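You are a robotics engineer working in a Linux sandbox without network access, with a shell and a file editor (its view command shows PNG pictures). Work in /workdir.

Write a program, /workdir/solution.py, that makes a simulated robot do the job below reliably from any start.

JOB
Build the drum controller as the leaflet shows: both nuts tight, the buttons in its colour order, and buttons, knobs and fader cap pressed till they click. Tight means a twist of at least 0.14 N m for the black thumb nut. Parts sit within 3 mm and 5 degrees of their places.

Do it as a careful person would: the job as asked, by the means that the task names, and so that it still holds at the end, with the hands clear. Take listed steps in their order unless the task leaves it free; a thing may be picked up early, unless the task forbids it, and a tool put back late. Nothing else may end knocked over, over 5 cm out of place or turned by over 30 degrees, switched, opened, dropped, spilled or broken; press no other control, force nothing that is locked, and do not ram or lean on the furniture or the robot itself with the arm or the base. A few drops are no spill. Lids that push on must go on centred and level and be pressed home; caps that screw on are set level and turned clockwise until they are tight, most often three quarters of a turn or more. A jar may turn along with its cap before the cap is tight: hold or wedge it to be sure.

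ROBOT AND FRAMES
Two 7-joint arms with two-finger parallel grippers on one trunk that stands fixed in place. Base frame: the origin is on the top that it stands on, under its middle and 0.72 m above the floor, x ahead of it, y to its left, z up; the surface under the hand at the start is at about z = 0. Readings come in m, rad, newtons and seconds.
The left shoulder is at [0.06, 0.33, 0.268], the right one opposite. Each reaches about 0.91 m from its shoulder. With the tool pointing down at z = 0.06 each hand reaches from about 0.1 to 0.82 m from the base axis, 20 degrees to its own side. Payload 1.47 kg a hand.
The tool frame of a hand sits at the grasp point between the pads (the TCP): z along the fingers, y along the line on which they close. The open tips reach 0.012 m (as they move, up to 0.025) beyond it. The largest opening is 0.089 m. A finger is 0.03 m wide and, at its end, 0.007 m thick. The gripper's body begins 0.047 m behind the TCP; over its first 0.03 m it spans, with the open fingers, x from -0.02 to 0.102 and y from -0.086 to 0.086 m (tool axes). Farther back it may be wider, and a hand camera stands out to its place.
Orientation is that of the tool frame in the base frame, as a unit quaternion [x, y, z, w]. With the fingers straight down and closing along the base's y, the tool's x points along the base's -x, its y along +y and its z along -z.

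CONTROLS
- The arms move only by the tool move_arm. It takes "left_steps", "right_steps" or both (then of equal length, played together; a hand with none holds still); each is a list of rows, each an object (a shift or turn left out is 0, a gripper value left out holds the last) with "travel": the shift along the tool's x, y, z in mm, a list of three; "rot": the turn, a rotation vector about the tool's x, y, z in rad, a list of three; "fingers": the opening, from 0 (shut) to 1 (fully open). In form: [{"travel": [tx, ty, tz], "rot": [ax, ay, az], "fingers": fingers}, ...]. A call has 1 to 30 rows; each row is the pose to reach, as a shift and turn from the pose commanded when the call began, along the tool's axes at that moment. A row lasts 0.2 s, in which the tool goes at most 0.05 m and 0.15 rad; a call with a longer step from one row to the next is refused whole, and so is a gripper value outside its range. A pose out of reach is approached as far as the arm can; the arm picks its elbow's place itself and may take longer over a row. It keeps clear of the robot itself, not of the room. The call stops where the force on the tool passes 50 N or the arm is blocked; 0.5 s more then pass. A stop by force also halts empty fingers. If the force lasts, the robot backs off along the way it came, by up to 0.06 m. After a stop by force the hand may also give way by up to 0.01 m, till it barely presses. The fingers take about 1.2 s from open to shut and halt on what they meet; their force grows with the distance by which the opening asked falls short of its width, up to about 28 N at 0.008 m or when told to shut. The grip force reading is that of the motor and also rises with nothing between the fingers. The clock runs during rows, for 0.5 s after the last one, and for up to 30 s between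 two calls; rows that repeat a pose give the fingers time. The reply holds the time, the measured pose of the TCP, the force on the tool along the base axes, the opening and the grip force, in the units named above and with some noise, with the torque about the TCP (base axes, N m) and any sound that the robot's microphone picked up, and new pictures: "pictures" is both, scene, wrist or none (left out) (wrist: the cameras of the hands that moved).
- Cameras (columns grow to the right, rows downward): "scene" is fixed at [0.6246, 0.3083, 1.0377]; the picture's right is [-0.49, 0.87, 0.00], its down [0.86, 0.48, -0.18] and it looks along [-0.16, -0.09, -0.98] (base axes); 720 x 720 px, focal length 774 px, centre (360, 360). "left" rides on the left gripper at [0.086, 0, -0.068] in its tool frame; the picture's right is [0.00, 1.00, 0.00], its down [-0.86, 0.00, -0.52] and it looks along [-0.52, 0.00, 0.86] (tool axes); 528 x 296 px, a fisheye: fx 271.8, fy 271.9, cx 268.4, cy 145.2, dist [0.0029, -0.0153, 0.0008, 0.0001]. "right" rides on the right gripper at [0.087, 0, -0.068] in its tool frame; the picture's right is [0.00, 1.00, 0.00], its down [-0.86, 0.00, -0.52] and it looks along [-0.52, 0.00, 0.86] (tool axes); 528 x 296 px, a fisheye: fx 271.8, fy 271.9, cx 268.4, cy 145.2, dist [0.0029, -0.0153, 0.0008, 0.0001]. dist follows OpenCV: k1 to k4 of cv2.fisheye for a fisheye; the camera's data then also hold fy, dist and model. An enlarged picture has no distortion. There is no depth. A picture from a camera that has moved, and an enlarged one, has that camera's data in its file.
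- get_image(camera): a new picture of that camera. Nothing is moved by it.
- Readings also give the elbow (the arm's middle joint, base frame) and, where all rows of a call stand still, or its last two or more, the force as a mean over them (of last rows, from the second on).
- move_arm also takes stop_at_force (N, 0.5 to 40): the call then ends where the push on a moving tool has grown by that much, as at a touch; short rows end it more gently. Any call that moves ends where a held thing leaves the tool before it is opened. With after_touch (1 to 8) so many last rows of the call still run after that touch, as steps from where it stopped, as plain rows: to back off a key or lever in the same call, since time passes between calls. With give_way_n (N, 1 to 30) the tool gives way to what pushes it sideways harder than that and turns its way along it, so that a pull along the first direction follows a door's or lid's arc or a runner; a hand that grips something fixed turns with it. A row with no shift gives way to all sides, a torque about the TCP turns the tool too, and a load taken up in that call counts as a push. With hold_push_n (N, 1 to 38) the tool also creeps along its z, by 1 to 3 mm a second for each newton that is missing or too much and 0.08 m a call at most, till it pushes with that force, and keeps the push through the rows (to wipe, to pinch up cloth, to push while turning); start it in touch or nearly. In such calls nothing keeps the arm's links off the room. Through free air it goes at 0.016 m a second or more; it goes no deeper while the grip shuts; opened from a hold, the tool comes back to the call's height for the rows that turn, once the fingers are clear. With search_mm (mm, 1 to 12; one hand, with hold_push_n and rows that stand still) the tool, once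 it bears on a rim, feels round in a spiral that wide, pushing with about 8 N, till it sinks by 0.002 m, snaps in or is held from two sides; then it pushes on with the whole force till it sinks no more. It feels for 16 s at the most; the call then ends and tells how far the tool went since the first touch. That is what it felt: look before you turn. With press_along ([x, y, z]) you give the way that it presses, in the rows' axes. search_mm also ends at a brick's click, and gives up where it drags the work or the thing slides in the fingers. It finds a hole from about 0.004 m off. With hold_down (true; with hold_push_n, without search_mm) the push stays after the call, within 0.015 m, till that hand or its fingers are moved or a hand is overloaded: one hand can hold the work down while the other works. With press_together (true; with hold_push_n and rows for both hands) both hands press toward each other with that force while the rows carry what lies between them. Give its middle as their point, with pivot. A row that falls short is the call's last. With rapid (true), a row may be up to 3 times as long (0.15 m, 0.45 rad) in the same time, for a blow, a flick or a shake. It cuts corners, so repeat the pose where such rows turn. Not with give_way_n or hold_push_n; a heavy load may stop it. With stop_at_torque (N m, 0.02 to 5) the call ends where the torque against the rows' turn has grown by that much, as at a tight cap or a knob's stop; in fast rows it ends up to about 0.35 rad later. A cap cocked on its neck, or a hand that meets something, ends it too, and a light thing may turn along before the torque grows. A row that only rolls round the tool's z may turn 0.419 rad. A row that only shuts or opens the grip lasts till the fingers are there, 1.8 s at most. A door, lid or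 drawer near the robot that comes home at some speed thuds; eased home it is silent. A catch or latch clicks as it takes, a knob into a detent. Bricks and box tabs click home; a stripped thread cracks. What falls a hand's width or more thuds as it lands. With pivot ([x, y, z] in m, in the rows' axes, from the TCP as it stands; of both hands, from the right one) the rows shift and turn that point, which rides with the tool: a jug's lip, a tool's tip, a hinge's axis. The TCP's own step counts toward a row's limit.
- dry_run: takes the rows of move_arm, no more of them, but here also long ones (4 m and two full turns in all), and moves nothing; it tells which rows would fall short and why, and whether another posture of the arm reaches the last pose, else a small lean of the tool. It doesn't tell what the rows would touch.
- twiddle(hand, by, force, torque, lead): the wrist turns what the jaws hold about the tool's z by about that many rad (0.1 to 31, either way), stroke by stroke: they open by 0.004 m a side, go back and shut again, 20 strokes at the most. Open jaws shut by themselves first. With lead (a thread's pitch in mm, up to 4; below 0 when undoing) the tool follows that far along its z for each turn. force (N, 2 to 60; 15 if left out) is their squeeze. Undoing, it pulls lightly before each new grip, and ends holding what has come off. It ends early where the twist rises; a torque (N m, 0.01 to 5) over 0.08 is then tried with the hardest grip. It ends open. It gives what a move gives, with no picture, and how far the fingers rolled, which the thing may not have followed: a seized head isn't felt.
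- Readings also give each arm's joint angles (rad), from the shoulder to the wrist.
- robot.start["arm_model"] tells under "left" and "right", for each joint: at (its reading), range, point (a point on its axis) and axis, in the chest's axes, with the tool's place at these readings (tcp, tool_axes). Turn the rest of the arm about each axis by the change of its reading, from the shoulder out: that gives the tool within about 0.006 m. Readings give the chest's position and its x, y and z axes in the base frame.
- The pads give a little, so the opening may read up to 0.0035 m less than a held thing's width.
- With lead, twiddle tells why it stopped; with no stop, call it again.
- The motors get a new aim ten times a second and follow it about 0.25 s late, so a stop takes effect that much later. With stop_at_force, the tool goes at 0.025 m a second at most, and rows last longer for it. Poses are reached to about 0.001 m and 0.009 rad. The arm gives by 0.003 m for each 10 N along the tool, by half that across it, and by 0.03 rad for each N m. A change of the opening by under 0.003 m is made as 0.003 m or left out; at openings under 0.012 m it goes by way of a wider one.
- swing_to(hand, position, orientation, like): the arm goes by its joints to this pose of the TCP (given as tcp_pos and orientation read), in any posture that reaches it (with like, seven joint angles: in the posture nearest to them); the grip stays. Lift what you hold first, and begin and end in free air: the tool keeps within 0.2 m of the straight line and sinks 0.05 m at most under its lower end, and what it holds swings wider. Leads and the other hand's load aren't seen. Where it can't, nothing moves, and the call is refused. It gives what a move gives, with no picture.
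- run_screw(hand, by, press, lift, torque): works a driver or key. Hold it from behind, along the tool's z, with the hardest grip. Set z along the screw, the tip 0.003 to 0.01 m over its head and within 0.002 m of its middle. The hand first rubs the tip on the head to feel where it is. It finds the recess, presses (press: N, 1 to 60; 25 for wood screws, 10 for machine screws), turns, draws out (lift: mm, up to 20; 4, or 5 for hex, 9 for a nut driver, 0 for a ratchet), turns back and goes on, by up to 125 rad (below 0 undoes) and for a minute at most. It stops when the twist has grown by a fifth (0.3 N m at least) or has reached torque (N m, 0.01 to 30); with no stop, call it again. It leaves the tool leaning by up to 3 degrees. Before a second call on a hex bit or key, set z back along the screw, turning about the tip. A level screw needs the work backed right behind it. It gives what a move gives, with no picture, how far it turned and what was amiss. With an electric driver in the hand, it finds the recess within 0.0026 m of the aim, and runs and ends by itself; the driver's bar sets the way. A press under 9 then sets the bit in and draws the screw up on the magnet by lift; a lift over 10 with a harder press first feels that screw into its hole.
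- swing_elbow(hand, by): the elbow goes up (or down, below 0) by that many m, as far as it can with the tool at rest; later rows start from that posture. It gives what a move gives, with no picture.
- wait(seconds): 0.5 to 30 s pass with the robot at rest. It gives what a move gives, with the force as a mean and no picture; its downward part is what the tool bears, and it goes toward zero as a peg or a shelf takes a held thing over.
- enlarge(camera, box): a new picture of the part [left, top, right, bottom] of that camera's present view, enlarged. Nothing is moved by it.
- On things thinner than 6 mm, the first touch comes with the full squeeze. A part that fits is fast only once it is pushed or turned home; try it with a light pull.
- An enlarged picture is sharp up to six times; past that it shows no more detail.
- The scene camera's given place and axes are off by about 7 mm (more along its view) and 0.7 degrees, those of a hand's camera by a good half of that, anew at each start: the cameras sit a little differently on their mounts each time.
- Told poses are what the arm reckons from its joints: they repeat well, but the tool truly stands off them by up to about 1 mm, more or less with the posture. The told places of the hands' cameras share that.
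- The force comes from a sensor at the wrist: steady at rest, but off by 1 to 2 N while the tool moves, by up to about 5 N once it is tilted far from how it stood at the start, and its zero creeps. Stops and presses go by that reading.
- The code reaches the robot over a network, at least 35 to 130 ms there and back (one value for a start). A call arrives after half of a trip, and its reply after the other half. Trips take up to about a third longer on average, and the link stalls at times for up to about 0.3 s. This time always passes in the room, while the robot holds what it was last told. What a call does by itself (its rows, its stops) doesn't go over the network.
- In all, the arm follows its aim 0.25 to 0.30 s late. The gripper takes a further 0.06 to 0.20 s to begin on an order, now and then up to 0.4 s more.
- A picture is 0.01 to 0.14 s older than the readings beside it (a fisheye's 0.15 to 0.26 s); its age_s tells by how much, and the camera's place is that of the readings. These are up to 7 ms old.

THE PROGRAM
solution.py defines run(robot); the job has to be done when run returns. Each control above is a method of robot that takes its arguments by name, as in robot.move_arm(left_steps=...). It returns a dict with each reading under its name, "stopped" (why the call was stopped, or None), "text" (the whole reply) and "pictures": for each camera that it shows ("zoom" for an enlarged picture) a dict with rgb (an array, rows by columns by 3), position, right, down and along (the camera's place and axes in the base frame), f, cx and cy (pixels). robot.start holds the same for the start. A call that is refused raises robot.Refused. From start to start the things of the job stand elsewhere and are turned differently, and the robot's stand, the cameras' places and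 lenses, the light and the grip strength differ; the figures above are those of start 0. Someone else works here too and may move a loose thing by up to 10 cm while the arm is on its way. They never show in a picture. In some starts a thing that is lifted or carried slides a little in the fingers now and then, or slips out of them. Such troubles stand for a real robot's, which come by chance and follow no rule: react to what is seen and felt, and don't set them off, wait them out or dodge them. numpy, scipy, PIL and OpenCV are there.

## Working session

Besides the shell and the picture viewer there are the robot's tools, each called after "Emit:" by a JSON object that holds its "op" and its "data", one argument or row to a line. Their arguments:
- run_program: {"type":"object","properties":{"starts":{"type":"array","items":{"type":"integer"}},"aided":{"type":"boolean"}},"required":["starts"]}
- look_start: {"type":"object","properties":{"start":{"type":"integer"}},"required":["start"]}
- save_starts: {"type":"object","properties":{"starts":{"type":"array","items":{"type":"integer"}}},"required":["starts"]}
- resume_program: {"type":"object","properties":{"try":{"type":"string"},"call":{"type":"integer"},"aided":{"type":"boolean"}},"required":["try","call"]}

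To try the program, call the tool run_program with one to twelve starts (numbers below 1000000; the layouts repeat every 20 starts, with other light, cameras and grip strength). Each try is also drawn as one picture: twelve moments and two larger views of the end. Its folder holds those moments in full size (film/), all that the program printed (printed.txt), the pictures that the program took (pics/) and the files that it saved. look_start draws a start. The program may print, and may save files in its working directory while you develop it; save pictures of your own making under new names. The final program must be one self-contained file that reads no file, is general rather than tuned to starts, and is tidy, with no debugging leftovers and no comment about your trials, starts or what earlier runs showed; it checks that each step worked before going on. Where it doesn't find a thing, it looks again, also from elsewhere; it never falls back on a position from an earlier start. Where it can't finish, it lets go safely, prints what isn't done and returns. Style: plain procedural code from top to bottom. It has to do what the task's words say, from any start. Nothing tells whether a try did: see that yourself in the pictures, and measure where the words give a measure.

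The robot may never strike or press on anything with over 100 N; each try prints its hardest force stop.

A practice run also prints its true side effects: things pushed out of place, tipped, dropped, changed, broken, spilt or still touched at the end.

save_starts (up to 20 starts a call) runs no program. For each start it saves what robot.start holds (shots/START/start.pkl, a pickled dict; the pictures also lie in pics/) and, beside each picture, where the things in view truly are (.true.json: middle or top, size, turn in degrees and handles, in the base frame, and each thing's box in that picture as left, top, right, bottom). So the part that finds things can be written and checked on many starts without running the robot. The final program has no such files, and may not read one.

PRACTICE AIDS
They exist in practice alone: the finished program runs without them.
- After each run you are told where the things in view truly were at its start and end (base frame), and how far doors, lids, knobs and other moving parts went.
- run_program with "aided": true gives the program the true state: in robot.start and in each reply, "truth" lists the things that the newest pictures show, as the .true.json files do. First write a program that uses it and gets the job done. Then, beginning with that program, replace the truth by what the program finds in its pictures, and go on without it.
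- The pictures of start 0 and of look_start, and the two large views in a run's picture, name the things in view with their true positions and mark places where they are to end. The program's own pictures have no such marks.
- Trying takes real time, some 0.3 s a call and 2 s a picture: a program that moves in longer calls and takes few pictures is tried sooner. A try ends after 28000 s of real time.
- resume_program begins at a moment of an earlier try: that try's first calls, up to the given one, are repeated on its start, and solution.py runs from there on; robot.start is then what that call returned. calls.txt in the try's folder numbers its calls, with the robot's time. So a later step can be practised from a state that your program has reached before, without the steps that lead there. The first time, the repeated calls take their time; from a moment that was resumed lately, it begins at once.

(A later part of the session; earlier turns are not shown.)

Emit:
{"op": "run_program", "data": {
  "starts": [92,93,94,95,96,98,101,103,104,105,106,107]
}}

```text
start 92: the program ran to its end; ended at 1524 s after 795 calls; force stops 0; side effects: none; picture: runs/029_start92/film.png
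truly, at the start (base frame, m): controller case middle [0.489, 0.21, 0.035], turned -175.0 degrees; face plate middle [0.75, 0.231, 0.038], turned -175.0 degrees; black thumb nut middle [0.203, 0.319, 0.016], turned 10.0 degrees; black thumb nut middle [0.2, 0.209, 0.016], turned -139.0 degrees; red drum button middle [0.544, 0.418, 0.014], turned -13.0 degrees; red drum button middle [0.723, 0.43, 0.014], turned -130.0 degrees; yellow drum button middle [0.214, 0.14, 0.024], turned 68.0 degrees; white drum button middle [0.588, 0.351, 0.024], turned -175.0 degrees; blue drum button middle [0.29, 0.267, 0.024], turned -96.0 degrees; green drum button middle [0.241, 0.359, 0.024], turned -91.0 degrees; green drum button middle [0.353, 0.361, 0.024], turned -63.0 degrees; white drum button middle [0.29, 0.362, 0.024], turned 29.0 degrees; orange encoder knob middle [0.218, 0.263, 0.018], turned -54.0 degrees; orange encoder knob middle [0.342, 0.158, 0.018], turned -139.0 degrees; fader cap middle [0.299, 0.139, 0.017], turned -175.0 degrees; leaflet middle [0.537, -0.065, 0.133], turned 175.0 degrees
truly, at the end (base frame, m): controller case middle [0.476, 0.205, 0.035], turned -179.0 degrees; face plate middle [0.477, 0.205, 0.06], turned -179.0 degrees; black thumb nut middle [0.378, 0.156, 0.055], turned -151.0 degrees; black thumb nut middle [0.576, 0.159, 0.055], turned -104.0 degrees; red drum button middle [0.54, 0.25, 0.045], turned 31.0 degrees; red drum button middle [0.498, 0.249, 0.045], turned -30.0 degrees; yellow drum button middle [0.456, 0.249, 0.045], turned 109.0 degrees; white drum button middle [0.414, 0.248, 0.045], turned 172.0 degrees; blue drum button middle [0.54, 0.208, 0.045], turned -168.0 degrees; green drum button middle [0.456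, 0.207, 0.045], turned -79.0 degrees; green drum button middle [0.498, 0.207, 0.045], turned -154.0 degrees; white drum button middle [0.414, 0.206, 0.045], turned 19.0 degrees; orange encoder knob middle [0.495, 0.158, 0.059], turned -46.0 degrees; orange encoder knob middle [0.537, 0.158, 0.059], turned -81.0 degrees; fader cap middle [0.435, 0.157, 0.057], turned -179.0 degrees; blue work board middle [0.532, 0.238, 0.012], turned -175.0 degrees
Mishap: the black thumb nut does not show at its place.
Mishap: the black thumb nut does not show at its place.
Mishap: the black thumb nut does not show at its place.
Mishap: the black thumb nut does not show at its place.
Mishap: the black thumb nut does not show at its place.
Mishap: the black thumb nut does not show at its place.
Mishap: the black thumb nut does not show at its place.
Mishap: the black thumb nut does not show at its place.
Not done: check the finished controller.

start 93: the program ran to its end; ended at 1388 s after 682 calls; force stops 0; side effects: none; picture: runs/029_start93/film.png
truly, at the start (base frame, m): controller case middle [0.551, 0.135, 0.035], turned 169.0 degrees; face plate middle [0.808, 0.087, 0.038], turned 169.0 degrees; black thumb nut middle [0.309, 0.298, 0.016], turned 143.0 degrees; black thumb nut middle [0.417, 0.239, 0.016], turned 152.0 degrees; red drum button middle [0.27, 0.224, 0.024], turned -132.0 degrees; red drum button middle [0.838, 0.211, 0.024], turned 118.0 degrees; yellow drum button middle [0.552, 0.266, 0.024], turned 109.0 degrees; white drum button middle [0.685, 0.266, 0.024], turned -112.0 degrees; blue drum button middle [0.901, 0.194, 0.024], turned -85.0 degrees; green drum button middle [0.264, 0.144, 0.024], turned -172.0 degrees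; green drum button middle [0.61, 0.282, 0.024], turned 124.0 degrees; white drum button middle [0.347, 0.193, 0.024], turned 154.0 degrees; orange encoder knob middle [0.459, 0.286, 0.018], turned -150.0 degrees; orange encoder knob middle [0.307, 0.337, 0.018], turned -7.0 degrees; fader cap middle [0.402, 0.009, 0.008], turned 60.0 degrees; leaflet middle [0.429, -0.171, 0.133], turned 172.0 degrees
truly, at the end (base frame, m): controller case middle [0.55, 0.136, 0.035], turned 169.0 degrees; face plate middle [0.55, 0.136, 0.06], turned 169.0 degrees; black thumb nut middle [0.443, 0.108, 0.055], turned 56.0 degrees; black thumb nut middle [0.638, 0.069, 0.055], turned 177.0 degrees; red drum button middle [0.58, 0.175, 0.045], turned 166.0 degrees; red drum button middle [0.621, 0.167, 0.045], turned 21.0 degrees; yellow drum button middle [0.538, 0.183, 0.045], turned 91.0 degrees; white drum button middle [0.497, 0.192, 0.045], turned -132.0 degrees; blue drum button middle [0.613, 0.126, 0.045], turned 112.0 degrees; green drum button middle [0.53, 0.142, 0.045], turned -150.0 degrees; green drum button middle [0.571, 0.134, 0.045], turned 35.0 degrees; white drum button middle [0.489, 0.15, 0.045], turned 153.0 degrees; orange encoder knob middle [0.599, 0.077, 0.059], turned -104.0 degrees; orange encoder knob middle [0.558, 0.085, 0.059], turned 39.0 degrees; fader cap middle [0.499, 0.097, 0.057], turned -11.0 degrees; blue work board middle [0.6, 0.151, 0.012], turned 169.0 degrees
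The drum controller is built.

start 94: the program ran to its end; ended at 1442 s after 761 calls; force stops 0; side effects: none; picture: runs/029_start94/film.png
truly, at the start (base frame, m): controller case middle [0.496, 0.168, 0.035], turned 177.0 degrees; face plate middle [0.757, 0.153, 0.038], turned 177.0 degrees; black thumb nut middle [0.372, 0.288, 0.016], turned -40.0 degrees; black thumb nut middle [0.201, 0.255, 0.016], turned -147.0 degrees; red drum button middle [0.672, 0.286, 0.024], turned 117.0 degrees; red drum button middle [0.583, 0.292, 0.024], turned -93.0 degrees; yellow drum button middle [0.512, 0.281, 0.024], turned -90.0 degrees; white drum button middle [0.808, 0.288, 0.024], turned -101.0 degrees; blue drum button middle [0.271, 0.342, 0.024], turned 67.0 degrees; green drum button middle [0.375, 0.367, 0.014], turned 5.0 degrees; green drum button middle [0.522, 0.363, 0.014], turned 10.0 degrees; white drum button middle [0.261, 0.246, 0.024], turned -17.0 degrees; orange encoder knob middle [0.354, 0.186, 0.018], turned -112.0 degrees; orange encoder knob middle [0.139, 0.16, 0.009], turned -74.0 degrees; fader cap middle [0.279, 0.14, 0.017], turned -113.0 degrees; leaflet middle [0.602, -0.12, 0.133], turned -173.0 degrees
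truly, at the end (base frame, m): controller case middle [0.496, 0.169, 0.035], turned 176.0 degrees; face plate middle [0.496, 0.168, 0.06], turned 177.0 degrees; black thumb nut middle [0.592, 0.114, 0.055], turned -20.0 degrees; black thumb nut middle [0.394, 0.127, 0.055], turned -168.0 degrees; red drum button middle [0.52, 0.211, 0.045], turned 41.0 degrees; red drum button middle [0.562, 0.209, 0.045], turned 175.0 degrees; yellow drum button middle [0.478, 0.214, 0.045], turned -95.0 degrees; white drum button middle [0.436, 0.216, 0.045], turned -105.0 degrees; blue drum button middle [0.559, 0.167, 0.045], turned -18.0 degrees; green drum button middle [0.475, 0.172, 0.045], turned -172.0 degrees; green drum button middle [0.517, 0.169, 0.045], turned 152.0 degrees; white drum button middle [0.434, 0.174, 0.045], turned -26.0 degrees; orange encoder knob middle [0.553, 0.117, 0.059], turned -74.0 degrees; orange encoder knob middle [0.511, 0.119, 0.059], turned -9.0 degrees; fader cap middle [0.451, 0.123, 0.057], turned -4.0 degrees; blue work board middle [0.543, 0.19, 0.012], turned 177.0 degrees
The drum controller is built.

start 95: the program ran to its end; ended at 1350 s after 648 calls; force stops 0; side effects: none; picture: runs/029_start95/film.png
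truly, at the start (base frame, m): controller case middle [0.51, 0.153, 0.035], turned 176.0 degrees; face plate middle [0.771, 0.133, 0.038], turned 176.0 degrees; black thumb nut middle [0.317, 0.131, 0.016], turned -172.0 degrees; black thumb nut middle [0.217, 0.258, 0.016], turned 86.0 degrees; red drum button middle [0.407, 0.297, 0.024], turned 59.0 degrees; red drum button middle [0.742, 0.242, 0.024], turned -65.0 degrees; yellow drum button middle [0.469, 0.311, 0.024], turned -92.0 degrees; white drum button middle [0.628, 0.345, 0.014], turned 141.0 degrees; blue drum button middle [0.273, 0.223, 0.024], turned 178.0 degrees; green drum button middle [0.283, 0.315, 0.024], turned -85.0 degrees; green drum button middle [0.76, 0.328, 0.014], turned -172.0 degrees; white drum button middle [0.531, 0.274, 0.024], turned -116.0 degrees; orange encoder knob middle [0.362, 0.18, 0.018], turned -169.0 degrees; orange encoder knob middle [0.229, 0.218, 0.018], turned 83.0 degrees; fader cap middle [0.245, 0.123, 0.017], turned 149.0 degrees; leaflet middle [0.425, -0.137, 0.133], turned 169.0 degrees
truly, at the end (base frame, m): controller case middle [0.508, 0.154, 0.035], turned 176.0 degrees; face plate middle [0.507, 0.154, 0.06], turned 177.0 degrees; black thumb nut middle [0.603, 0.099, 0.055], turned 158.0 degrees; black thumb nut middle [0.406, 0.112, 0.055], turned 90.0 degrees; red drum button middle [0.53, 0.196, 0.045], turned -19.0 degrees; red drum button middle [0.572, 0.194, 0.045], turned -148.0 degrees; yellow drum button middle [0.488, 0.199, 0.045], turned -108.0 degrees; white drum button middle [0.447, 0.201, 0.045], turned -104.0 degrees; blue drum button middle [0.57, 0.152, 0.045], turned 120.0 degrees; green drum button middle [0.486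, 0.157, 0.045], turned -84.0 degrees; green drum button middle [0.528, 0.154, 0.045], turned -39.0 degrees; white drum button middle [0.444, 0.159, 0.045], turned -144.0 degrees; orange encoder knob middle [0.564, 0.102, 0.059], turned -112.0 degrees; orange encoder knob middle [0.522, 0.105, 0.059], turned 134.0 degrees; fader cap middle [0.462, 0.109, 0.057], turned 176.0 degrees; blue work board middle [0.557, 0.175, 0.012], turned 176.0 degrees
The drum controller is built.

start 96: the program ran to its end; ended at 1668 s after 876 calls; force stops 0; side effects: none; picture: runs/029_start96/film.png
truly, at the start (base frame, m): controller case middle [0.455, 0.227, 0.035], turned -176.0 degrees; face plate middle [0.716, 0.245, 0.038], turned -176.0 degrees; black thumb nut middle [0.29, 0.407, 0.011], turned -177.0 degrees; black thumb nut middle [0.141, 0.182, 0.011], turned 102.0 degrees; red drum button middle [0.228, 0.287, 0.024], turned 152.0 degrees; red drum button middle [0.765, 0.404, 0.024], turned -71.0 degrees; yellow drum button middle [0.166, 0.401, 0.014], turned 12.0 degrees; white drum button middle [0.377, 0.425, 0.014], turned -6.0 degrees; blue drum button middle [0.551, 0.425, 0.014], turned 148.0 degrees; green drum button middle [0.316, 0.351, 0.024], turned -176.0 degrees; green drum button middle [0.494, 0.397, 0.024], turned -82.0 degrees; white drum button middle [0.224, 0.337, 0.024], turned 101.0 degrees; orange encoder knob middle [0.565, 0.371, 0.018], turned -88.0 degrees; orange encoder knob middle [0.185, 0.241, 0.018], turned -19.0 degrees; fader cap middle [0.361, 0.081, 0.007], turned 138.0 degrees; leaflet middle [0.521, -0.093, 0.133], turned -157.0 degrees
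truly, at the end (base frame, m): controller case middle [0.455, 0.228, 0.035], turned -177.0 degrees; face plate middle [0.455, 0.228, 0.06], turned -177.0 degrees; black thumb nut middle [0.556, 0.185, 0.055], turned 74.0 degrees; black thumb nut middle [0.358, 0.174, 0.055], turned 171.0 degrees; red drum button middle [0.473, 0.273, 0.045], turned 122.0 degrees; red drum button middle [0.515, 0.276, 0.045], turned -165.0 degrees; yellow drum button middle [0.431, 0.271, 0.045], turned -149.0 degrees; white drum button middle [0.39, 0.269, 0.045], turned 155.0 degrees; blue drum button middle [0.518, 0.234, 0.045], turned -142.0 degrees; green drum button middle [0.434, 0.229, 0.045], turned -135.0 degrees; green drum button middle [0.476, 0.231, 0.045], turned -173.0 degrees; white drum button middle [0.392, 0.227, 0.045], turned 110.0 degrees; orange encoder knob middle [0.517, 0.183, 0.059], turned -46.0 degrees; orange encoder knob middle [0.475, 0.181, 0.059], turned 70.0 degrees; fader cap middle [0.415, 0.177, 0.057], turned 3.0 degrees; blue work board middle [0.499, 0.255, 0.012], turned -176.0 degrees
Mishap: the button is no longer where it was.
The drum controller is built.

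start 98: the program ran to its end; ended at 1272 s after 635 calls; force stops 0; side effects: none; picture: runs/029_start98/film.png
truly, at the start (base frame, m): controller case middle [0.492, 0.111, 0.035], turned 174.0 degrees; face plate middle [0.752, 0.083, 0.038], turned 174.0 degrees; black thumb nut middle [0.25, 0.177, 0.016], turned 58.0 degrees; black thumb nut middle [0.198, 0.116, 0.016], turned -131.0 degrees; red drum button middle [0.238, 0.288, 0.024], turned 103.0 degrees; red drum button middle [0.72, 0.199, 0.024], turned -161.0 degrees; yellow drum button middle [0.318, 0.3, 0.024], turned -104.0 degrees; white drum button middle [0.293, 0.228, 0.024], turned -17.0 degrees; blue drum button middle [0.652, 0.294, 0.014], turned -42.0 degrees; green drum button middle [0.345, 0.224, 0.024], turned 69.0 degrees; green drum button middle [0.411, 0.318, 0.015], turned 133.0 degrees; white drum button middle [0.489, 0.22, 0.024], turned -53.0 degrees; orange encoder knob middle [0.549, 0.298, 0.009], turned -39.0 degrees; orange encoder knob middle [0.18, 0.189, 0.01], turned -90.0 degrees; fader cap middle [0.373, 0.006, 0.017], turned 53.0 degrees; leaflet middle [0.41, -0.179, 0.133], turned 166.0 degrees
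truly, at the end (base frame, m): controller case middle [0.491, 0.111, 0.035], turned 174.0 degrees; face plate middle [0.491, 0.11, 0.06], turned 174.0 degrees; black thumb nut middle [0.584, 0.052, 0.055], turned 23.0 degrees; black thumb nut middle [0.387, 0.074, 0.055], turned -121.0 degrees; red drum button middle [0.517, 0.152, 0.045], turned 46.0 degrees; red drum button middle [0.558, 0.147, 0.045], turned 117.0 degrees; yellow drum button middle [0.475, 0.156, 0.045], turned -170.0 degrees; white drum button middle [0.433, 0.161, 0.045], turned -12.0 degrees; blue drum button middle [0.554, 0.106, 0.045], turned -8.0 degrees; green drum button middle [0.512, 0.11, 0.045], turned -5.0 degrees; green drum button middle [0.47, 0.115, 0.045], turned 119.0 degrees; white drum button middle [0.428, 0.119, 0.045], turned -57.0 degrees; orange encoder knob middle [0.545, 0.056, 0.059], turned 78.0 degrees; orange encoder knob middle [0.18, 0.189, 0.01], turned -90.0 degrees; fader cap middle [0.373, 0.006, 0.017], turned 53.0 degrees; blue work board middle [0.539, 0.131, 0.012], turned 174.0 degrees
Mishap: no clear way leads to a pose.
Mishap: no clear way leads to a pose.
Mishap: no clear way leads to a pose.
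Mishap: no clear way leads to a pose.
Mishap: no clear way leads to a pose.
Mishap: no clear way leads to a pose.
Mishap: no clear way leads to a pose.
Mishap: no clear way leads to a pose.
Not done: fit the orange knob; fit the black fader cap; check the finished controller.

start 101: the program ran to its end; ended at 1291 s after 673 calls; force stops 0; side effects: none; picture: runs/029_start101/film.png
truly, at the start (base frame, m): controller case middle [0.465, 0.163, 0.035], turned 179.0 degrees; face plate middle [0.727, 0.161, 0.038], turned 179.0 degrees; black thumb nut middle [0.235, 0.294, 0.016], turned 99.0 degrees; black thumb nut middle [0.244, 0.178, 0.016], turned -133.0 degrees; red drum button middle [0.396, 0.297, 0.024], turned 179.0 degrees; red drum button middle [0.738, 0.271, 0.024], turned 113.0 degrees; yellow drum button middle [0.181, 0.329, 0.024], turned -144.0 degrees; white drum button middle [0.531, 0.366, 0.014], turned -173.0 degrees; blue drum button middle [0.585, 0.273, 0.024], turned 66.0 degrees; green drum button middle [0.111, 0.169, 0.015], turned 58.0 degrees; green drum button middle [0.519, 0.284, 0.024], turned 74.0 degrees; white drum button middle [0.756, 0.327, 0.024], turned 163.0 degrees; orange encoder knob middle [0.188, 0.251, 0.018], turned -104.0 degrees; orange encoder knob middle [0.445, 0.303, 0.018], turned 1.0 degrees; fader cap middle [0.334, 0.027, 0.011], turned -34.0 degrees; leaflet middle [0.586, -0.125, 0.133], turned -178.0 degrees
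truly, at the end (base frame, m): controller case middle [0.465, 0.163, 0.035], turned 179.0 degrees; face plate middle [0.465, 0.163, 0.06], turned 179.0 degrees; black thumb nut middle [0.365, 0.116, 0.055], turned 73.0 degrees; black thumb nut middle [0.563, 0.114, 0.055], turned -106.0 degrees; red drum button middle [0.528, 0.206, 0.045], turned 98.0 degrees; red drum button middle [0.486, 0.207, 0.045], turned 42.0 degrees; yellow drum button middle [0.444, 0.207, 0.045], turned -173.0 degrees; white drum button middle [0.402, 0.165, 0.045], turned 45.0 degrees; blue drum button middle [0.528, 0.164, 0.045], turned -32.0 degrees; green drum button middle [0.444, 0.165, 0.045], turned 106.0 degrees; green drum button middle [0.486, 0.165, 0.045], turned -13.0 degrees; white drum button middle [0.402, 0.207, 0.045], turned 151.0 degrees; orange encoder knob middle [0.482, 0.115, 0.059], turned -54.0 degrees; orange encoder knob middle [0.524, 0.114, 0.059], turned 28.0 degrees; fader cap middle [0.422, 0.116, 0.057], turned 180.0 degrees; blue work board middle [0.51, 0.187, 0.012], turned 179.0 degrees
The drum controller is built.

start 103: the program ran to its end; ended at 1458 s after 739 calls; force stops 0; side effects: none; picture: runs/029_start103/film.png
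truly, at the start (base frame, m): controller case middle [0.513, 0.127, 0.035], turned 174.0 degrees; face plate middle [0.773, 0.098, 0.038], turned 174.0 degrees; black thumb nut middle [0.335, 0.265, 0.016], turned -47.0 degrees; black thumb nut middle [0.193, 0.22, 0.007], turned 104.0 degrees; red drum button middle [0.479, 0.254, 0.024], turned 0.0 degrees; red drum button middle [0.864, 0.199, 0.024], turned -162.0 degrees; yellow drum button middle [0.217, 0.129, 0.024], turned 165.0 degrees; white drum button middle [0.752, 0.244, 0.024], turned 68.0 degrees; blue drum button middle [0.577, 0.254, 0.024], turned 174.0 degrees; green drum button middle [0.273, 0.183, 0.024], turned -173.0 degrees; green drum button middle [0.68, 0.256, 0.024], turned -10.0 degrees; white drum button middle [0.23, 0.276, 0.024], turned 55.0 degrees; orange encoder knob middle [0.374, 0.182, 0.018], turned -156.0 degrees; orange encoder knob middle [0.27, 0.321, 0.018], turned 110.0 degrees; fader cap middle [0.442, 0.03, 0.017], turned 47.0 degrees; leaflet middle [0.481, -0.151, 0.133], turned -179.0 degrees
truly, at the end (base frame, m): controller case middle [0.514, 0.127, 0.035], turned 174.0 degrees; face plate middle [0.514, 0.127, 0.06], turned 174.0 degrees; black thumb nut middle [0.607, 0.069, 0.055], turned -97.0 degrees; black thumb nut middle [0.41, 0.09, 0.055], turned 67.0 degrees; red drum button middle [0.582, 0.164, 0.045], turned -83.0 degrees; red drum button middle [0.54, 0.169, 0.045], turned 4.0 degrees; yellow drum button middle [0.498, 0.173, 0.045], turned -164.0 degrees; white drum button middle [0.456, 0.177, 0.045], turned -38.0 degrees; blue drum button middle [0.577, 0.122, 0.045], turned 84.0 degrees; green drum button middle [0.494, 0.131,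 0.045], turned -156.0 degrees; green drum button middle [0.535, 0.127, 0.045], turned -85.0 degrees; white drum button middle [0.452, 0.136, 0.045], turned 84.0 degrees; orange encoder knob middle [0.568, 0.073, 0.059], turned -60.0 degrees; orange encoder knob middle [0.527, 0.078, 0.059], turned 155.0 degrees; fader cap middle [0.467, 0.084, 0.057], turned -6.0 degrees; blue work board middle [0.561, 0.147, 0.012], turned 174.0 degrees
The drum controller is built.

start 104: the program ran to its end; ended at 653 s after 371 calls; force stops 0; side effects: none; picture: runs/029_start104/film.png
truly, at the start (base frame, m): controller case middle [0.447, 0.228, 0.035], turned -179.0 degrees; face plate middle [0.709, 0.234, 0.038], turned -179.0 degrees; black thumb nut middle [0.168, 0.351, 0.016], turned 179.0 degrees; black thumb nut middle [0.245, 0.387, 0.016], turned 121.0 degrees; red drum button middle [0.63, 0.35, 0.024], turned 0.0 degrees; red drum button middle [0.599, 0.424, 0.014], turned 3.0 degrees; yellow drum button middle [0.321, 0.357, 0.024], turned 97.0 degrees; white drum button middle [0.518, 0.339, 0.024], turned -143.0 degrees; blue drum button middle [0.313, 0.419, 0.014], turned -143.0 degrees; green drum button middle [0.403, 0.431, 0.014], turned 142.0 degrees; green drum button middle [0.676, 0.432, 0.014], turned -170.0 degrees; white drum button middle [0.237, 0.242, 0.024], turned 5.0 degrees; orange encoder knob middle [0.214, 0.329, 0.018], turned -87.0 degrees; orange encoder knob middle [0.174, 0.19, 0.018], turned 66.0 degrees; fader cap middle [0.318, 0.123, 0.017], turned 43.0 degrees; leaflet middle [0.544, -0.064, 0.133], turned -177.0 degrees
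truly, at the end (base frame, m): controller case middle [0.447, 0.228, 0.035], turned -179.0 degrees; face plate middle [0.447, 0.228, 0.06], turned -179.0 degrees; black thumb nut middle [0.168, 0.351, 0.016], turned 179.0 degrees; black thumb nut middle [0.547, 0.182, 0.055], turned 134.0 degrees; red drum button middle [0.629, 0.35, 0.024], turned 0.0 degrees; red drum button middle [0.599, 0.424, 0.014], turned 3.0 degrees; yellow drum button middle [0.321, 0.357, 0.024], turned 97.0 degrees; white drum button middle [0.518, 0.339, 0.024], turned -143.0 degrees; blue drum button middle [0.313, 0.419, 0.014], turned -143.0 degrees; green drum button middle [0.403, 0.431, 0.014], turned 142.0 degrees; green drum button middle [0.676, 0.432, 0.014], turned -170.0 degrees; white drum button middle [0.237, 0.242, 0.024], turned 5.0 degrees; orange encoder knob middle [0.214, 0.329, 0.018], turned -87.0 degrees; orange encoder knob middle [0.174, 0.19, 0.018], turned 66.0 degrees; fader cap middle [0.318, 0.123, 0.017], turned 43.0 degrees; creased tea towel middle [0.807, -0.549, 0.16], its own corners [[1.02, -0.384, 0.16], [0.601, -0.425, 0.16], [0.606, -0.698, 0.162], [1.025, -0.657, 0.16]], 100% lying open
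Mishap: the robot refused a call (it found no way there; nothing moved).
Mishap: the robot refused a call (it found no way there; nothing moved).
Mishap: the robot refused a call (it found no way there; nothing moved).
Mishap: the robot refused a call (it found no way there; nothing moved).
Mishap: the robot refused a call (it found no way there; nothing moved).
Mishap: the robot refused a call (it found no way there; nothing moved).
Mishap: the robot refused a call (it found no way there; nothing moved).
Mishap: the robot refused a call (it found no way there; nothing moved).
Not done: fit the black thumb nut; fit the blue button; fit the green button; fit the green button; fit the white button; fit the red button; fit the red button; fit the yellow button; fit the white button; fit the orange knob; fit the orange knob; fit the black fader cap; check the finished controller.

start 105: the program ran to its end; ended at 1594 s after 859 calls; force stops 0; side effects: none; picture: runs/029_start105/film.png
truly, at the start (base frame, m): controller case middle [0.492, 0.161, 0.035], turned 177.0 degrees; face plate middle [0.753, 0.15, 0.038], turned 177.0 degrees; black thumb nut middle [0.287, 0.268, 0.016], turned 119.0 degrees; black thumb nut middle [0.229, 0.169, 0.016], turned 35.0 degrees; red drum button middle [0.309, 0.15, 0.024], turned -59.0 degrees; red drum button middle [0.77, 0.257, 0.024], turned -94.0 degrees; yellow drum button middle [0.211, 0.245, 0.024], turned 76.0 degrees; white drum button middle [0.558, 0.279, 0.024], turned 180.0 degrees; blue drum button middle [0.438, 0.363, 0.014], turned 108.0 degrees; green drum button middle [0.217, 0.293, 0.024], turned -174.0 degrees; green drum button middle [0.618, 0.36, 0.014], turned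 167.0 degrees; white drum button middle [0.664, 0.352, 0.014], turned -168.0 degrees; orange encoder knob middle [0.327, 0.228, 0.018], turned 165.0 degrees; orange encoder knob middle [0.403, 0.354, 0.01], turned 1.0 degrees; fader cap middle [0.427, 0.053, 0.017], turned -105.0 degrees; leaflet middle [0.492, -0.129, 0.133], turned 163.0 degrees
truly, at the end (base frame, m): controller case middle [0.492, 0.161, 0.035], turned 177.0 degrees; face plate middle [0.492, 0.161, 0.06], turned 177.0 degrees; black thumb nut middle [0.589, 0.108, 0.055], turned 146.0 degrees; black thumb nut middle [0.391, 0.118, 0.055], turned 48.0 degrees; red drum button middle [0.515, 0.204, 0.045], turned -93.0 degrees; red drum button middle [0.557, 0.202, 0.045], turned 176.0 degrees; yellow drum button middle [0.473, 0.206, 0.045], turned 81.0 degrees; white drum button middle [0.429, 0.166, 0.045], turned 178.0 degrees; blue drum button middle [0.555, 0.16, 0.045], turned 109.0 degrees; green drum button middle [0.471, 0.164, 0.045], turned -177.0 degrees; green drum button middle [0.513, 0.162, 0.045], turned -139.0 degrees; white drum button middle [0.431, 0.208, 0.045], turned 45.0 degrees; orange encoder knob middle [0.55, 0.11, 0.059], turned -133.0 degrees; orange encoder knob middle [0.508, 0.112, 0.059], turned 172.0 degrees; fader cap middle [0.448, 0.115, 0.057], turned -3.0 degrees; blue work board middle [0.538, 0.184, 0.012], turned 177.0 degrees
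Mishap: the thing slipped in the fingers.
Mishap: the arm was stopped on its way (stopped (left hand): the held thing left the tool; the commanded pose is now the measured one).
The drum controller is built.

start 106: the program ran to its end; ended at 1299 s after 666 calls; force stops 0; side effects: none; picture: runs/029_start106/film.png
truly, at the start (base frame, m): controller case middle [0.469, 0.222, 0.035], turned -175.0 degrees; face plate middle [0.73, 0.245, 0.038], turned -175.0 degrees; black thumb nut middle [0.207, 0.195, 0.016], turned 27.0 degrees; black thumb nut middle [0.177, 0.33, 0.016], turned -146.0 degrees; red drum button middle [0.381, 0.406, 0.014], turned -165.0 degrees; red drum button middle [0.671, 0.357, 0.024], turned -170.0 degrees; yellow drum button middle [0.298, 0.215, 0.024], turned 99.0 degrees; white drum button middle [0.589, 0.338, 0.024], turned 82.0 degrees; blue drum button middle [0.707, 0.41, 0.024], turned -78.0 degrees; green drum button middle [0.181, 0.271, 0.024], turned -155.0 degrees; green drum button middle [0.741, 0.355, 0.024], turned -139.0 degrees; white drum button middle [0.532, 0.424, 0.014], turned -26.0 degrees; orange encoder knob middle [0.226, 0.299, 0.018], turned -33.0 degrees; orange encoder knob middle [0.24, 0.262, 0.018], turned -98.0 degrees; fader cap middle [0.401, 0.104, 0.017], turned -132.0 degrees; leaflet middle [0.518, -0.048, 0.133], turned -167.0 degrees
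truly, at the end (base frame, m): controller case middle [0.468, 0.223, 0.035], turned -175.0 degrees; face plate middle [0.469, 0.223, 0.06], turned -175.0 degrees; black thumb nut middle [0.571, 0.184, 0.055], turned 63.0 degrees; black thumb nut middle [0.374, 0.167, 0.055], turned -128.0 degrees; red drum button middle [0.486, 0.268, 0.045], turned -41.0 degrees; red drum button middle [0.528, 0.272, 0.045], turned 106.0 degrees; yellow drum button middle [0.444, 0.265, 0.045], turned 117.0 degrees; white drum button middle [0.406, 0.219, 0.045], turned 58.0 degrees; blue drum button middle [0.531, 0.23, 0.045], turned -173.0 degrees; green drum button middle [0.448, 0.223, 0.045], turned 10.0 degrees; green drum button middle [0.49, 0.227, 0.045], turned 142.0 degrees; white drum button middle [0.402, 0.261, 0.045], turned 88.0 degrees; orange encoder knob middle [0.49, 0.177, 0.059], turned 16.0 degrees; orange encoder knob middle [0.532, 0.18, 0.059], turned -11.0 degrees; fader cap middle [0.431, 0.172, 0.057], turned -175.0 degrees; blue work board middle [0.512, 0.251, 0.012], turned -175.0 degrees
The drum controller is built.

start 107: the program ran to its end; ended at 1241 s after 637 calls; force stops 0; side effects: none; picture: runs/029_start107/film.png
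truly, at the start (base frame, m): controller case middle [0.488, 0.215, 0.035], turned -175.0 degrees; face plate middle [0.75, 0.238, 0.038], turned -175.0 degrees; black thumb nut middle [0.314, 0.255, 0.016], turned -175.0 degrees; black thumb nut middle [0.155, 0.229, 0.007], turned -149.0 degrees; red drum button middle [0.318, 0.206, 0.024], turned -127.0 degrees; red drum button middle [0.753, 0.406, 0.024], turned 107.0 degrees; yellow drum button middle [0.251, 0.354, 0.024], turned 54.0 degrees; white drum button middle [0.468, 0.384, 0.024], turned 156.0 degrees; blue drum button middle [0.292, 0.296, 0.024], turned 94.0 degrees; green drum button middle [0.409, 0.409, 0.014], turned 12.0 degrees; green drum button middle [0.77, 0.35, 0.024], turned -128.0 degrees; white drum button middle [0.644, 0.368, 0.024], turned 145.0 degrees; orange encoder knob middle [0.512, 0.407, 0.009], turned 97.0 degrees; orange encoder knob middle [0.237, 0.17, 0.018], turned -25.0 degrees; fader cap middle [0.354, 0.097, 0.017], turned -113.0 degrees; leaflet middle [0.616, -0.057, 0.133], turned -170.0 degrees
truly, at the end (base frame, m): controller case middle [0.488, 0.215, 0.035], turned -175.0 degrees; face plate middle [0.487, 0.216, 0.06], turned -175.0 degrees; black thumb nut middle [0.59, 0.175, 0.055], turned -28.0 degrees; black thumb nut middle [0.393, 0.16, 0.055], turned 21.0 degrees; red drum button middle [0.546, 0.265, 0.045], turned 169.0 degrees; red drum button middle [0.505, 0.261, 0.045], turned 25.0 degrees; yellow drum button middle [0.463, 0.258, 0.045], turned 58.0 degrees; white drum button middle [0.424, 0.213, 0.045], turned 142.0 degrees; blue drum button middle [0.55, 0.223, 0.045], turned 9.0 degrees; green drum button middle [0.508, 0.22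, 0.045], turned 132.0 degrees; green drum button middle [0.466, 0.216, 0.045], turned -137.0 degrees; white drum button middle [0.421, 0.255, 0.045], turned 139.0 degrees; orange encoder knob middle [0.551, 0.172, 0.059], turned -143.0 degrees; orange encoder knob middle [0.51, 0.169, 0.059], turned 59.0 degrees; fader cap middle [0.45, 0.164, 0.057], turned 4.0 degrees; blue work board middle [0.531, 0.244, 0.012], turned -175.0 degrees
The drum controller is built.
```

```bash
cd /workdir && cp solution_028.py solution.py; grep -n "REFUSED\|TROUBLE" runs/029_start104/log.txt | head -30; tail -n 100 runs/029_start104/log.txt | head -60 | cut -c1-200
```

```text
73: 247  527.3     REFUSED swing_to it found no way there; nothing moved
74: 249  528.7     REFUSED swing_to it found no way there; nothing moved
75: 251  529.9     REFUSED swing_to it found no way there; nothing moved
76: 253  531.0     REFUSED swing_to it found no way there; nothing moved
77: 255  532.0     REFUSED swing_to it found no way there; nothing moved
78: 255  532.0     !! TROUBLE in take_hold : the robot refused a call (it found no way there; nothing moved)
85: 263  543.4     REFUSED swing_to it found no way there; nothing moved
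86: 265  544.9     REFUSED swing_to it found no way there; nothing moved
87: 267  546.1     REFUSED swing_to it found no way there; nothing moved
88: 269  547.3     REFUSED swing_to it found no way there; nothing moved
89: 271  548.4     REFUSED swing_to it found no way there; nothing moved
90: 271  548.4     !! TROUBLE in take_hold : the robot refused a call (it found no way there; nothing moved)
97: 279  559.8     REFUSED swing_to it found no way there; nothing moved
98: 281  561.3     REFUSED swing_to it found no way there; nothing moved
99: 283  562.5     REFUSED swing_to it found no way there; nothing moved
100: 285  563.6     REFUSED swing_to it found no way there; nothing moved
101: 287  564.8     REFUSED swing_to it found no way there; nothing moved
102: 287  564.8     !! TROUBLE in take_hold : the robot refused a call (it found no way there; nothing moved)
109: 295  576.5     REFUSED swing_to it found no way there; nothing moved
110: 297  578.1     REFUSED swing_to it found no way there; nothing moved
111: 299  579.3     REFUSED swing_to it found no way there; nothing moved
112: 301  580.4     REFUSED swing_to it found no way there; nothing moved
113: 303  581.5     REFUSED swing_to it found no way there; nothing moved
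114: 303  581.5     !! TROUBLE in take_hold : the robot refused a call (it found no way there; nothing moved)
121: 311  592.5     REFUSED swing_to it found no way there; nothing moved
122: 313  594.0     REFUSED swing_to it found no way there; nothing moved
123: 315  595.2     REFUSED swing_to it found no way there; nothing moved
124: 317  596.4     REFUSED swing_to it found no way there; nothing moved
125: 319  597.4     REFUSED swing_to it found no way there; nothing moved
126: 319  597.4     !! TROUBLE in take_hold : the robot refused a call (it found no way there; nothing moved)
 237  487.8    * twiddle {} tcp [545.8 182.2  78.5] F [-0.4, -0.9, 0.4] w 0.0324 1.902  the twist at the wrist rose to the torque asked for
 237  487.8      text: {'left_mean force': [-0.17, -0.91, 0.32], 'right_mean force': [0.42, -0.07, -0.03], 'fingers rolled': 1.902, 'strokes': 3}
 239  514.1   press_home 
 242  517.0    * move_arm {'hold_push_n': 6} tcp [546.9 182.8  85.4] F [-3.2, 0.3, 7.1] w 0.0   
 243  518.9    * move_arm {'hold_push_n': 1} tcp [546.5 184.   85.4] F [-0.2, -0.7, 0.2] w 0.0   
 244  522.6  fit_small_part ======== black thumb nut [99. 48.] real 677
 244  522.6   stand_in_reach 
 244  522.6    take_hold black thumb nut [168. 352.  16.] t0 s0.71  lean 40 w22 cost 1.7 drop 0.0 right 0
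 247  527.3     REFUSED swing_to it found no way there; nothing moved
 249  528.7     REFUSED swing_to it found no way there; nothing moved
 251  529.9     REFUSED swing_to it found no way there; nothing moved
 253  531.0     REFUSED swing_to it found no way there; nothing moved
 255  532.0     REFUSED swing_to it found no way there; nothing moved
 255  532.0     !! TROUBLE in take_hold : the robot refused a call (it found no way there; nothing moved)
 255  532.0  recover 
 258  536.7   look_at_work 
 261  540.4    fit_plate -> 1.00 [ 0.17  0.31 -1.04] [ 0.    0.   -0.14]
 261  540.4  fit_small_part ======== black thumb nut [99. 48.] real 690
 261  540.4   stand_in_reach 
 261  540.4    take_hold black thumb nut [168. 352.  16.] t0 s0.71  lean 40 w22 cost 1.7 drop 0.0 right 0
 263  543.4     REFUSED swing_to it found no way there; nothing moved
 265  544.9     REFUSED swing_to it found no way there; nothing moved
 267  546.1     REFUSED swing_to it found no way there; nothing moved
 269  547.3     REFUSED swing_to it found no way there; nothing moved
 271  548.4     REFUSED swing_to it found no way there; nothing moved
 271  548.4     !! TROUBLE in take_hold : the robot refused a call (it found no way there; nothing moved)
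 271  548.4  recover 
 274  553.3   look_at_work 
 277  557.1    fit_plate -> 1.00 [ 0.1   0.19 -0.86] [0.   0.   0.01]
 277  557.1  fit_small_part ======== black thumb nut [99. 48.] real 703
 277  557.1   stand_in_reach 
 277  557.1    take_hold black thumb nut [168. 352.  16.] t0 s0.71  lean 40 w22 cost 1.7 drop 0.0 right 0
 279  559.8     REFUSED swing_to it found no way there; nothing moved
 281  561.3     REFUSED swing_to it found no way there; nothing moved
 283  562.5     REFUSED swing_to it found no way there; nothing moved
 285  563.6     REFUSED swing_to it found no way there; nothing moved
 287  564.8     REFUSED swing_to it found no way there; nothing moved
 287  564.8     !! TROUBLE in take_hold : the robot refused a call (it found no way there; nothing moved)
 287  564.8  recover 
 290  569.5   look_at_work 
 293  573.3    fit_plate -> 1.00 [ 0.1  -0.37 -1.01] [ 0.    0.   -0.02]
 293  573.3  fit_small_part ======== black thumb nut [99. 48.] real 716
 293  573.3   stand_in_reach 
 293  573.3    take_hold black thumb nut [168. 352.  16.] t0 s0.71  lean 40 w22 cost 1.7 drop 0.0 right 0
 295  576.5     REFUSED swing_to it found no way there; nothing moved
 297  578.1     REFUSED swing_to it found no way there; nothing moved
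 299  579.3     REFUSED swing_to it found no way there; nothing moved
 301  580.4     REFUSED swing_to it found no way there; nothing moved
 303  581.5     REFUSED swing_to it found no way there; nothing moved
 303  581.5     !! TROUBLE in take_hold : the robot refused a call (it found no way there; nothing moved)
 303  581.5  recover 
 306  586.2   look_at_work 
 309  590.0    fit_plate -> 1.00 [ 0.06 -0.03 -1.15] [0.   0.   0.03]
 309  590.0  fit_small_part ======== black thumb nut [99. 48.] real 728
 309  590.0   stand_in_reach 
 309  590.0    take_hold black thumb nut [168. 352.  16.] t0 s0.71  lean 40 w22 cost 1.7 drop 0.0 right 0
 311  592.5     REFUSED swing_to it found no way there; nothing moved
 313  594.0     REFUSED swing_to it found no way there; nothing moved
 315  595.2     REFUSED swing_to it found no way there; nothing moved
 317  596.4     REFUSED swing_to it found no way there; nothing moved
```

```bash
cd /workdir && tail -n 45 runs/029_start98/log.txt | cut -c1-200
```

```text
 589 1197.5     !! TROUBLE in take_hold : no clear way leads to a pose
 589 1197.5  recover 
 592 1203.0   look_at_work 
 595 1205.8    fit_plate -> 0.79 [0.04 0.08 0.44] [0. 0. 0.]
 595 1205.8  fit_small_part ======== orange knob [-18.  48.] real 1443
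 595 1205.8   stand_in_reach 
 595 1205.8    take_hold orange knob [180. 189.  10.] t86 s0.77  lean 52 w20 cost 11.4 drop 0.0 right 72
 596 1209.0     !! TROUBLE in take_hold : no clear way leads to a pose
 596 1209.0  recover 
 599 1214.4   look_at_work 
 602 1217.2    fit_plate -> 0.76 [-0.01 -0.06  0.39] [ 0.  0. -0.]
 602 1217.2  fit_small_part ======== orange knob [-18.  48.] real 1454
 602 1217.2   stand_in_reach 
 602 1217.2    take_hold orange knob [180. 189.  10.] t86 s0.77  lean 52 w20 cost 11.4 drop 0.0 right 72
 603 1220.4     !! TROUBLE in take_hold : no clear way leads to a pose
 603 1220.4  recover 
 606 1225.6   look_at_work 
 609 1228.4    fit_plate -> 0.77 [-0.07 -0.03  0.42] [ 0.    0.   -0.01]
 609 1228.4  fit_small_part ======== orange knob [-18.  48.] real 1464
 609 1228.4   stand_in_reach 
 609 1228.4    take_hold orange knob [180. 189.  10.] t86 s0.77  lean 52 w20 cost 11.4 drop 0.0 right 72
 610 1231.5     !! TROUBLE in take_hold : no clear way leads to a pose
 610 1231.5  recover 
 613 1237.0   look_at_work 
 616 1239.8    fit_plate -> 0.78 [ 0.08 -0.04  0.42] [ 0.  0. -0.]
 616 1239.8  fit_small_part ======== orange knob [-18.  48.] real 1474
 616 1239.8   stand_in_reach 
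 616 1239.8    take_hold orange knob [180. 189.  10.] t86 s0.77  lean 52 w20 cost 11.4 drop 0.0 right 72
 617 1242.9     !! TROUBLE in take_hold : no clear way leads to a pose
 617 1242.9  recover 
 620 1248.4   look_at_work 
 623 1251.2    fit_plate -> 0.77 [ 0.2  -0.06  0.52] [0. 0. 0.]
 623 1251.2  fit_small_part ======== orange knob [-18.  48.] real 1485
 623 1251.2   stand_in_reach 
 623 1251.2    take_hold orange knob [180. 189.  10.] t86 s0.77  lean 52 w20 cost 11.4 drop 0.0 right 72
 624 1254.3     !! TROUBLE in take_hold : no clear way leads to a pose
 624 1254.3  recover 
 627 1259.8   look_at_work 
 630 1262.7    fit_plate -> 0.75 [-0.02  0.04  0.48] [0. 0. 0.]
 630 1262.7  fit_small_part ======== orange knob [-18.  48.] real 1496
 630 1262.7   stand_in_reach 
 630 1262.7    take_hold orange knob [180. 189.  10.] t86 s0.77  lean 52 w20 cost 11.4 drop 0.0 right 72
 631 1265.6     !! TROUBLE in take_hold : no clear way leads to a pose
 631 1265.6  give_up 
 635 1271.9  END real 1504
```

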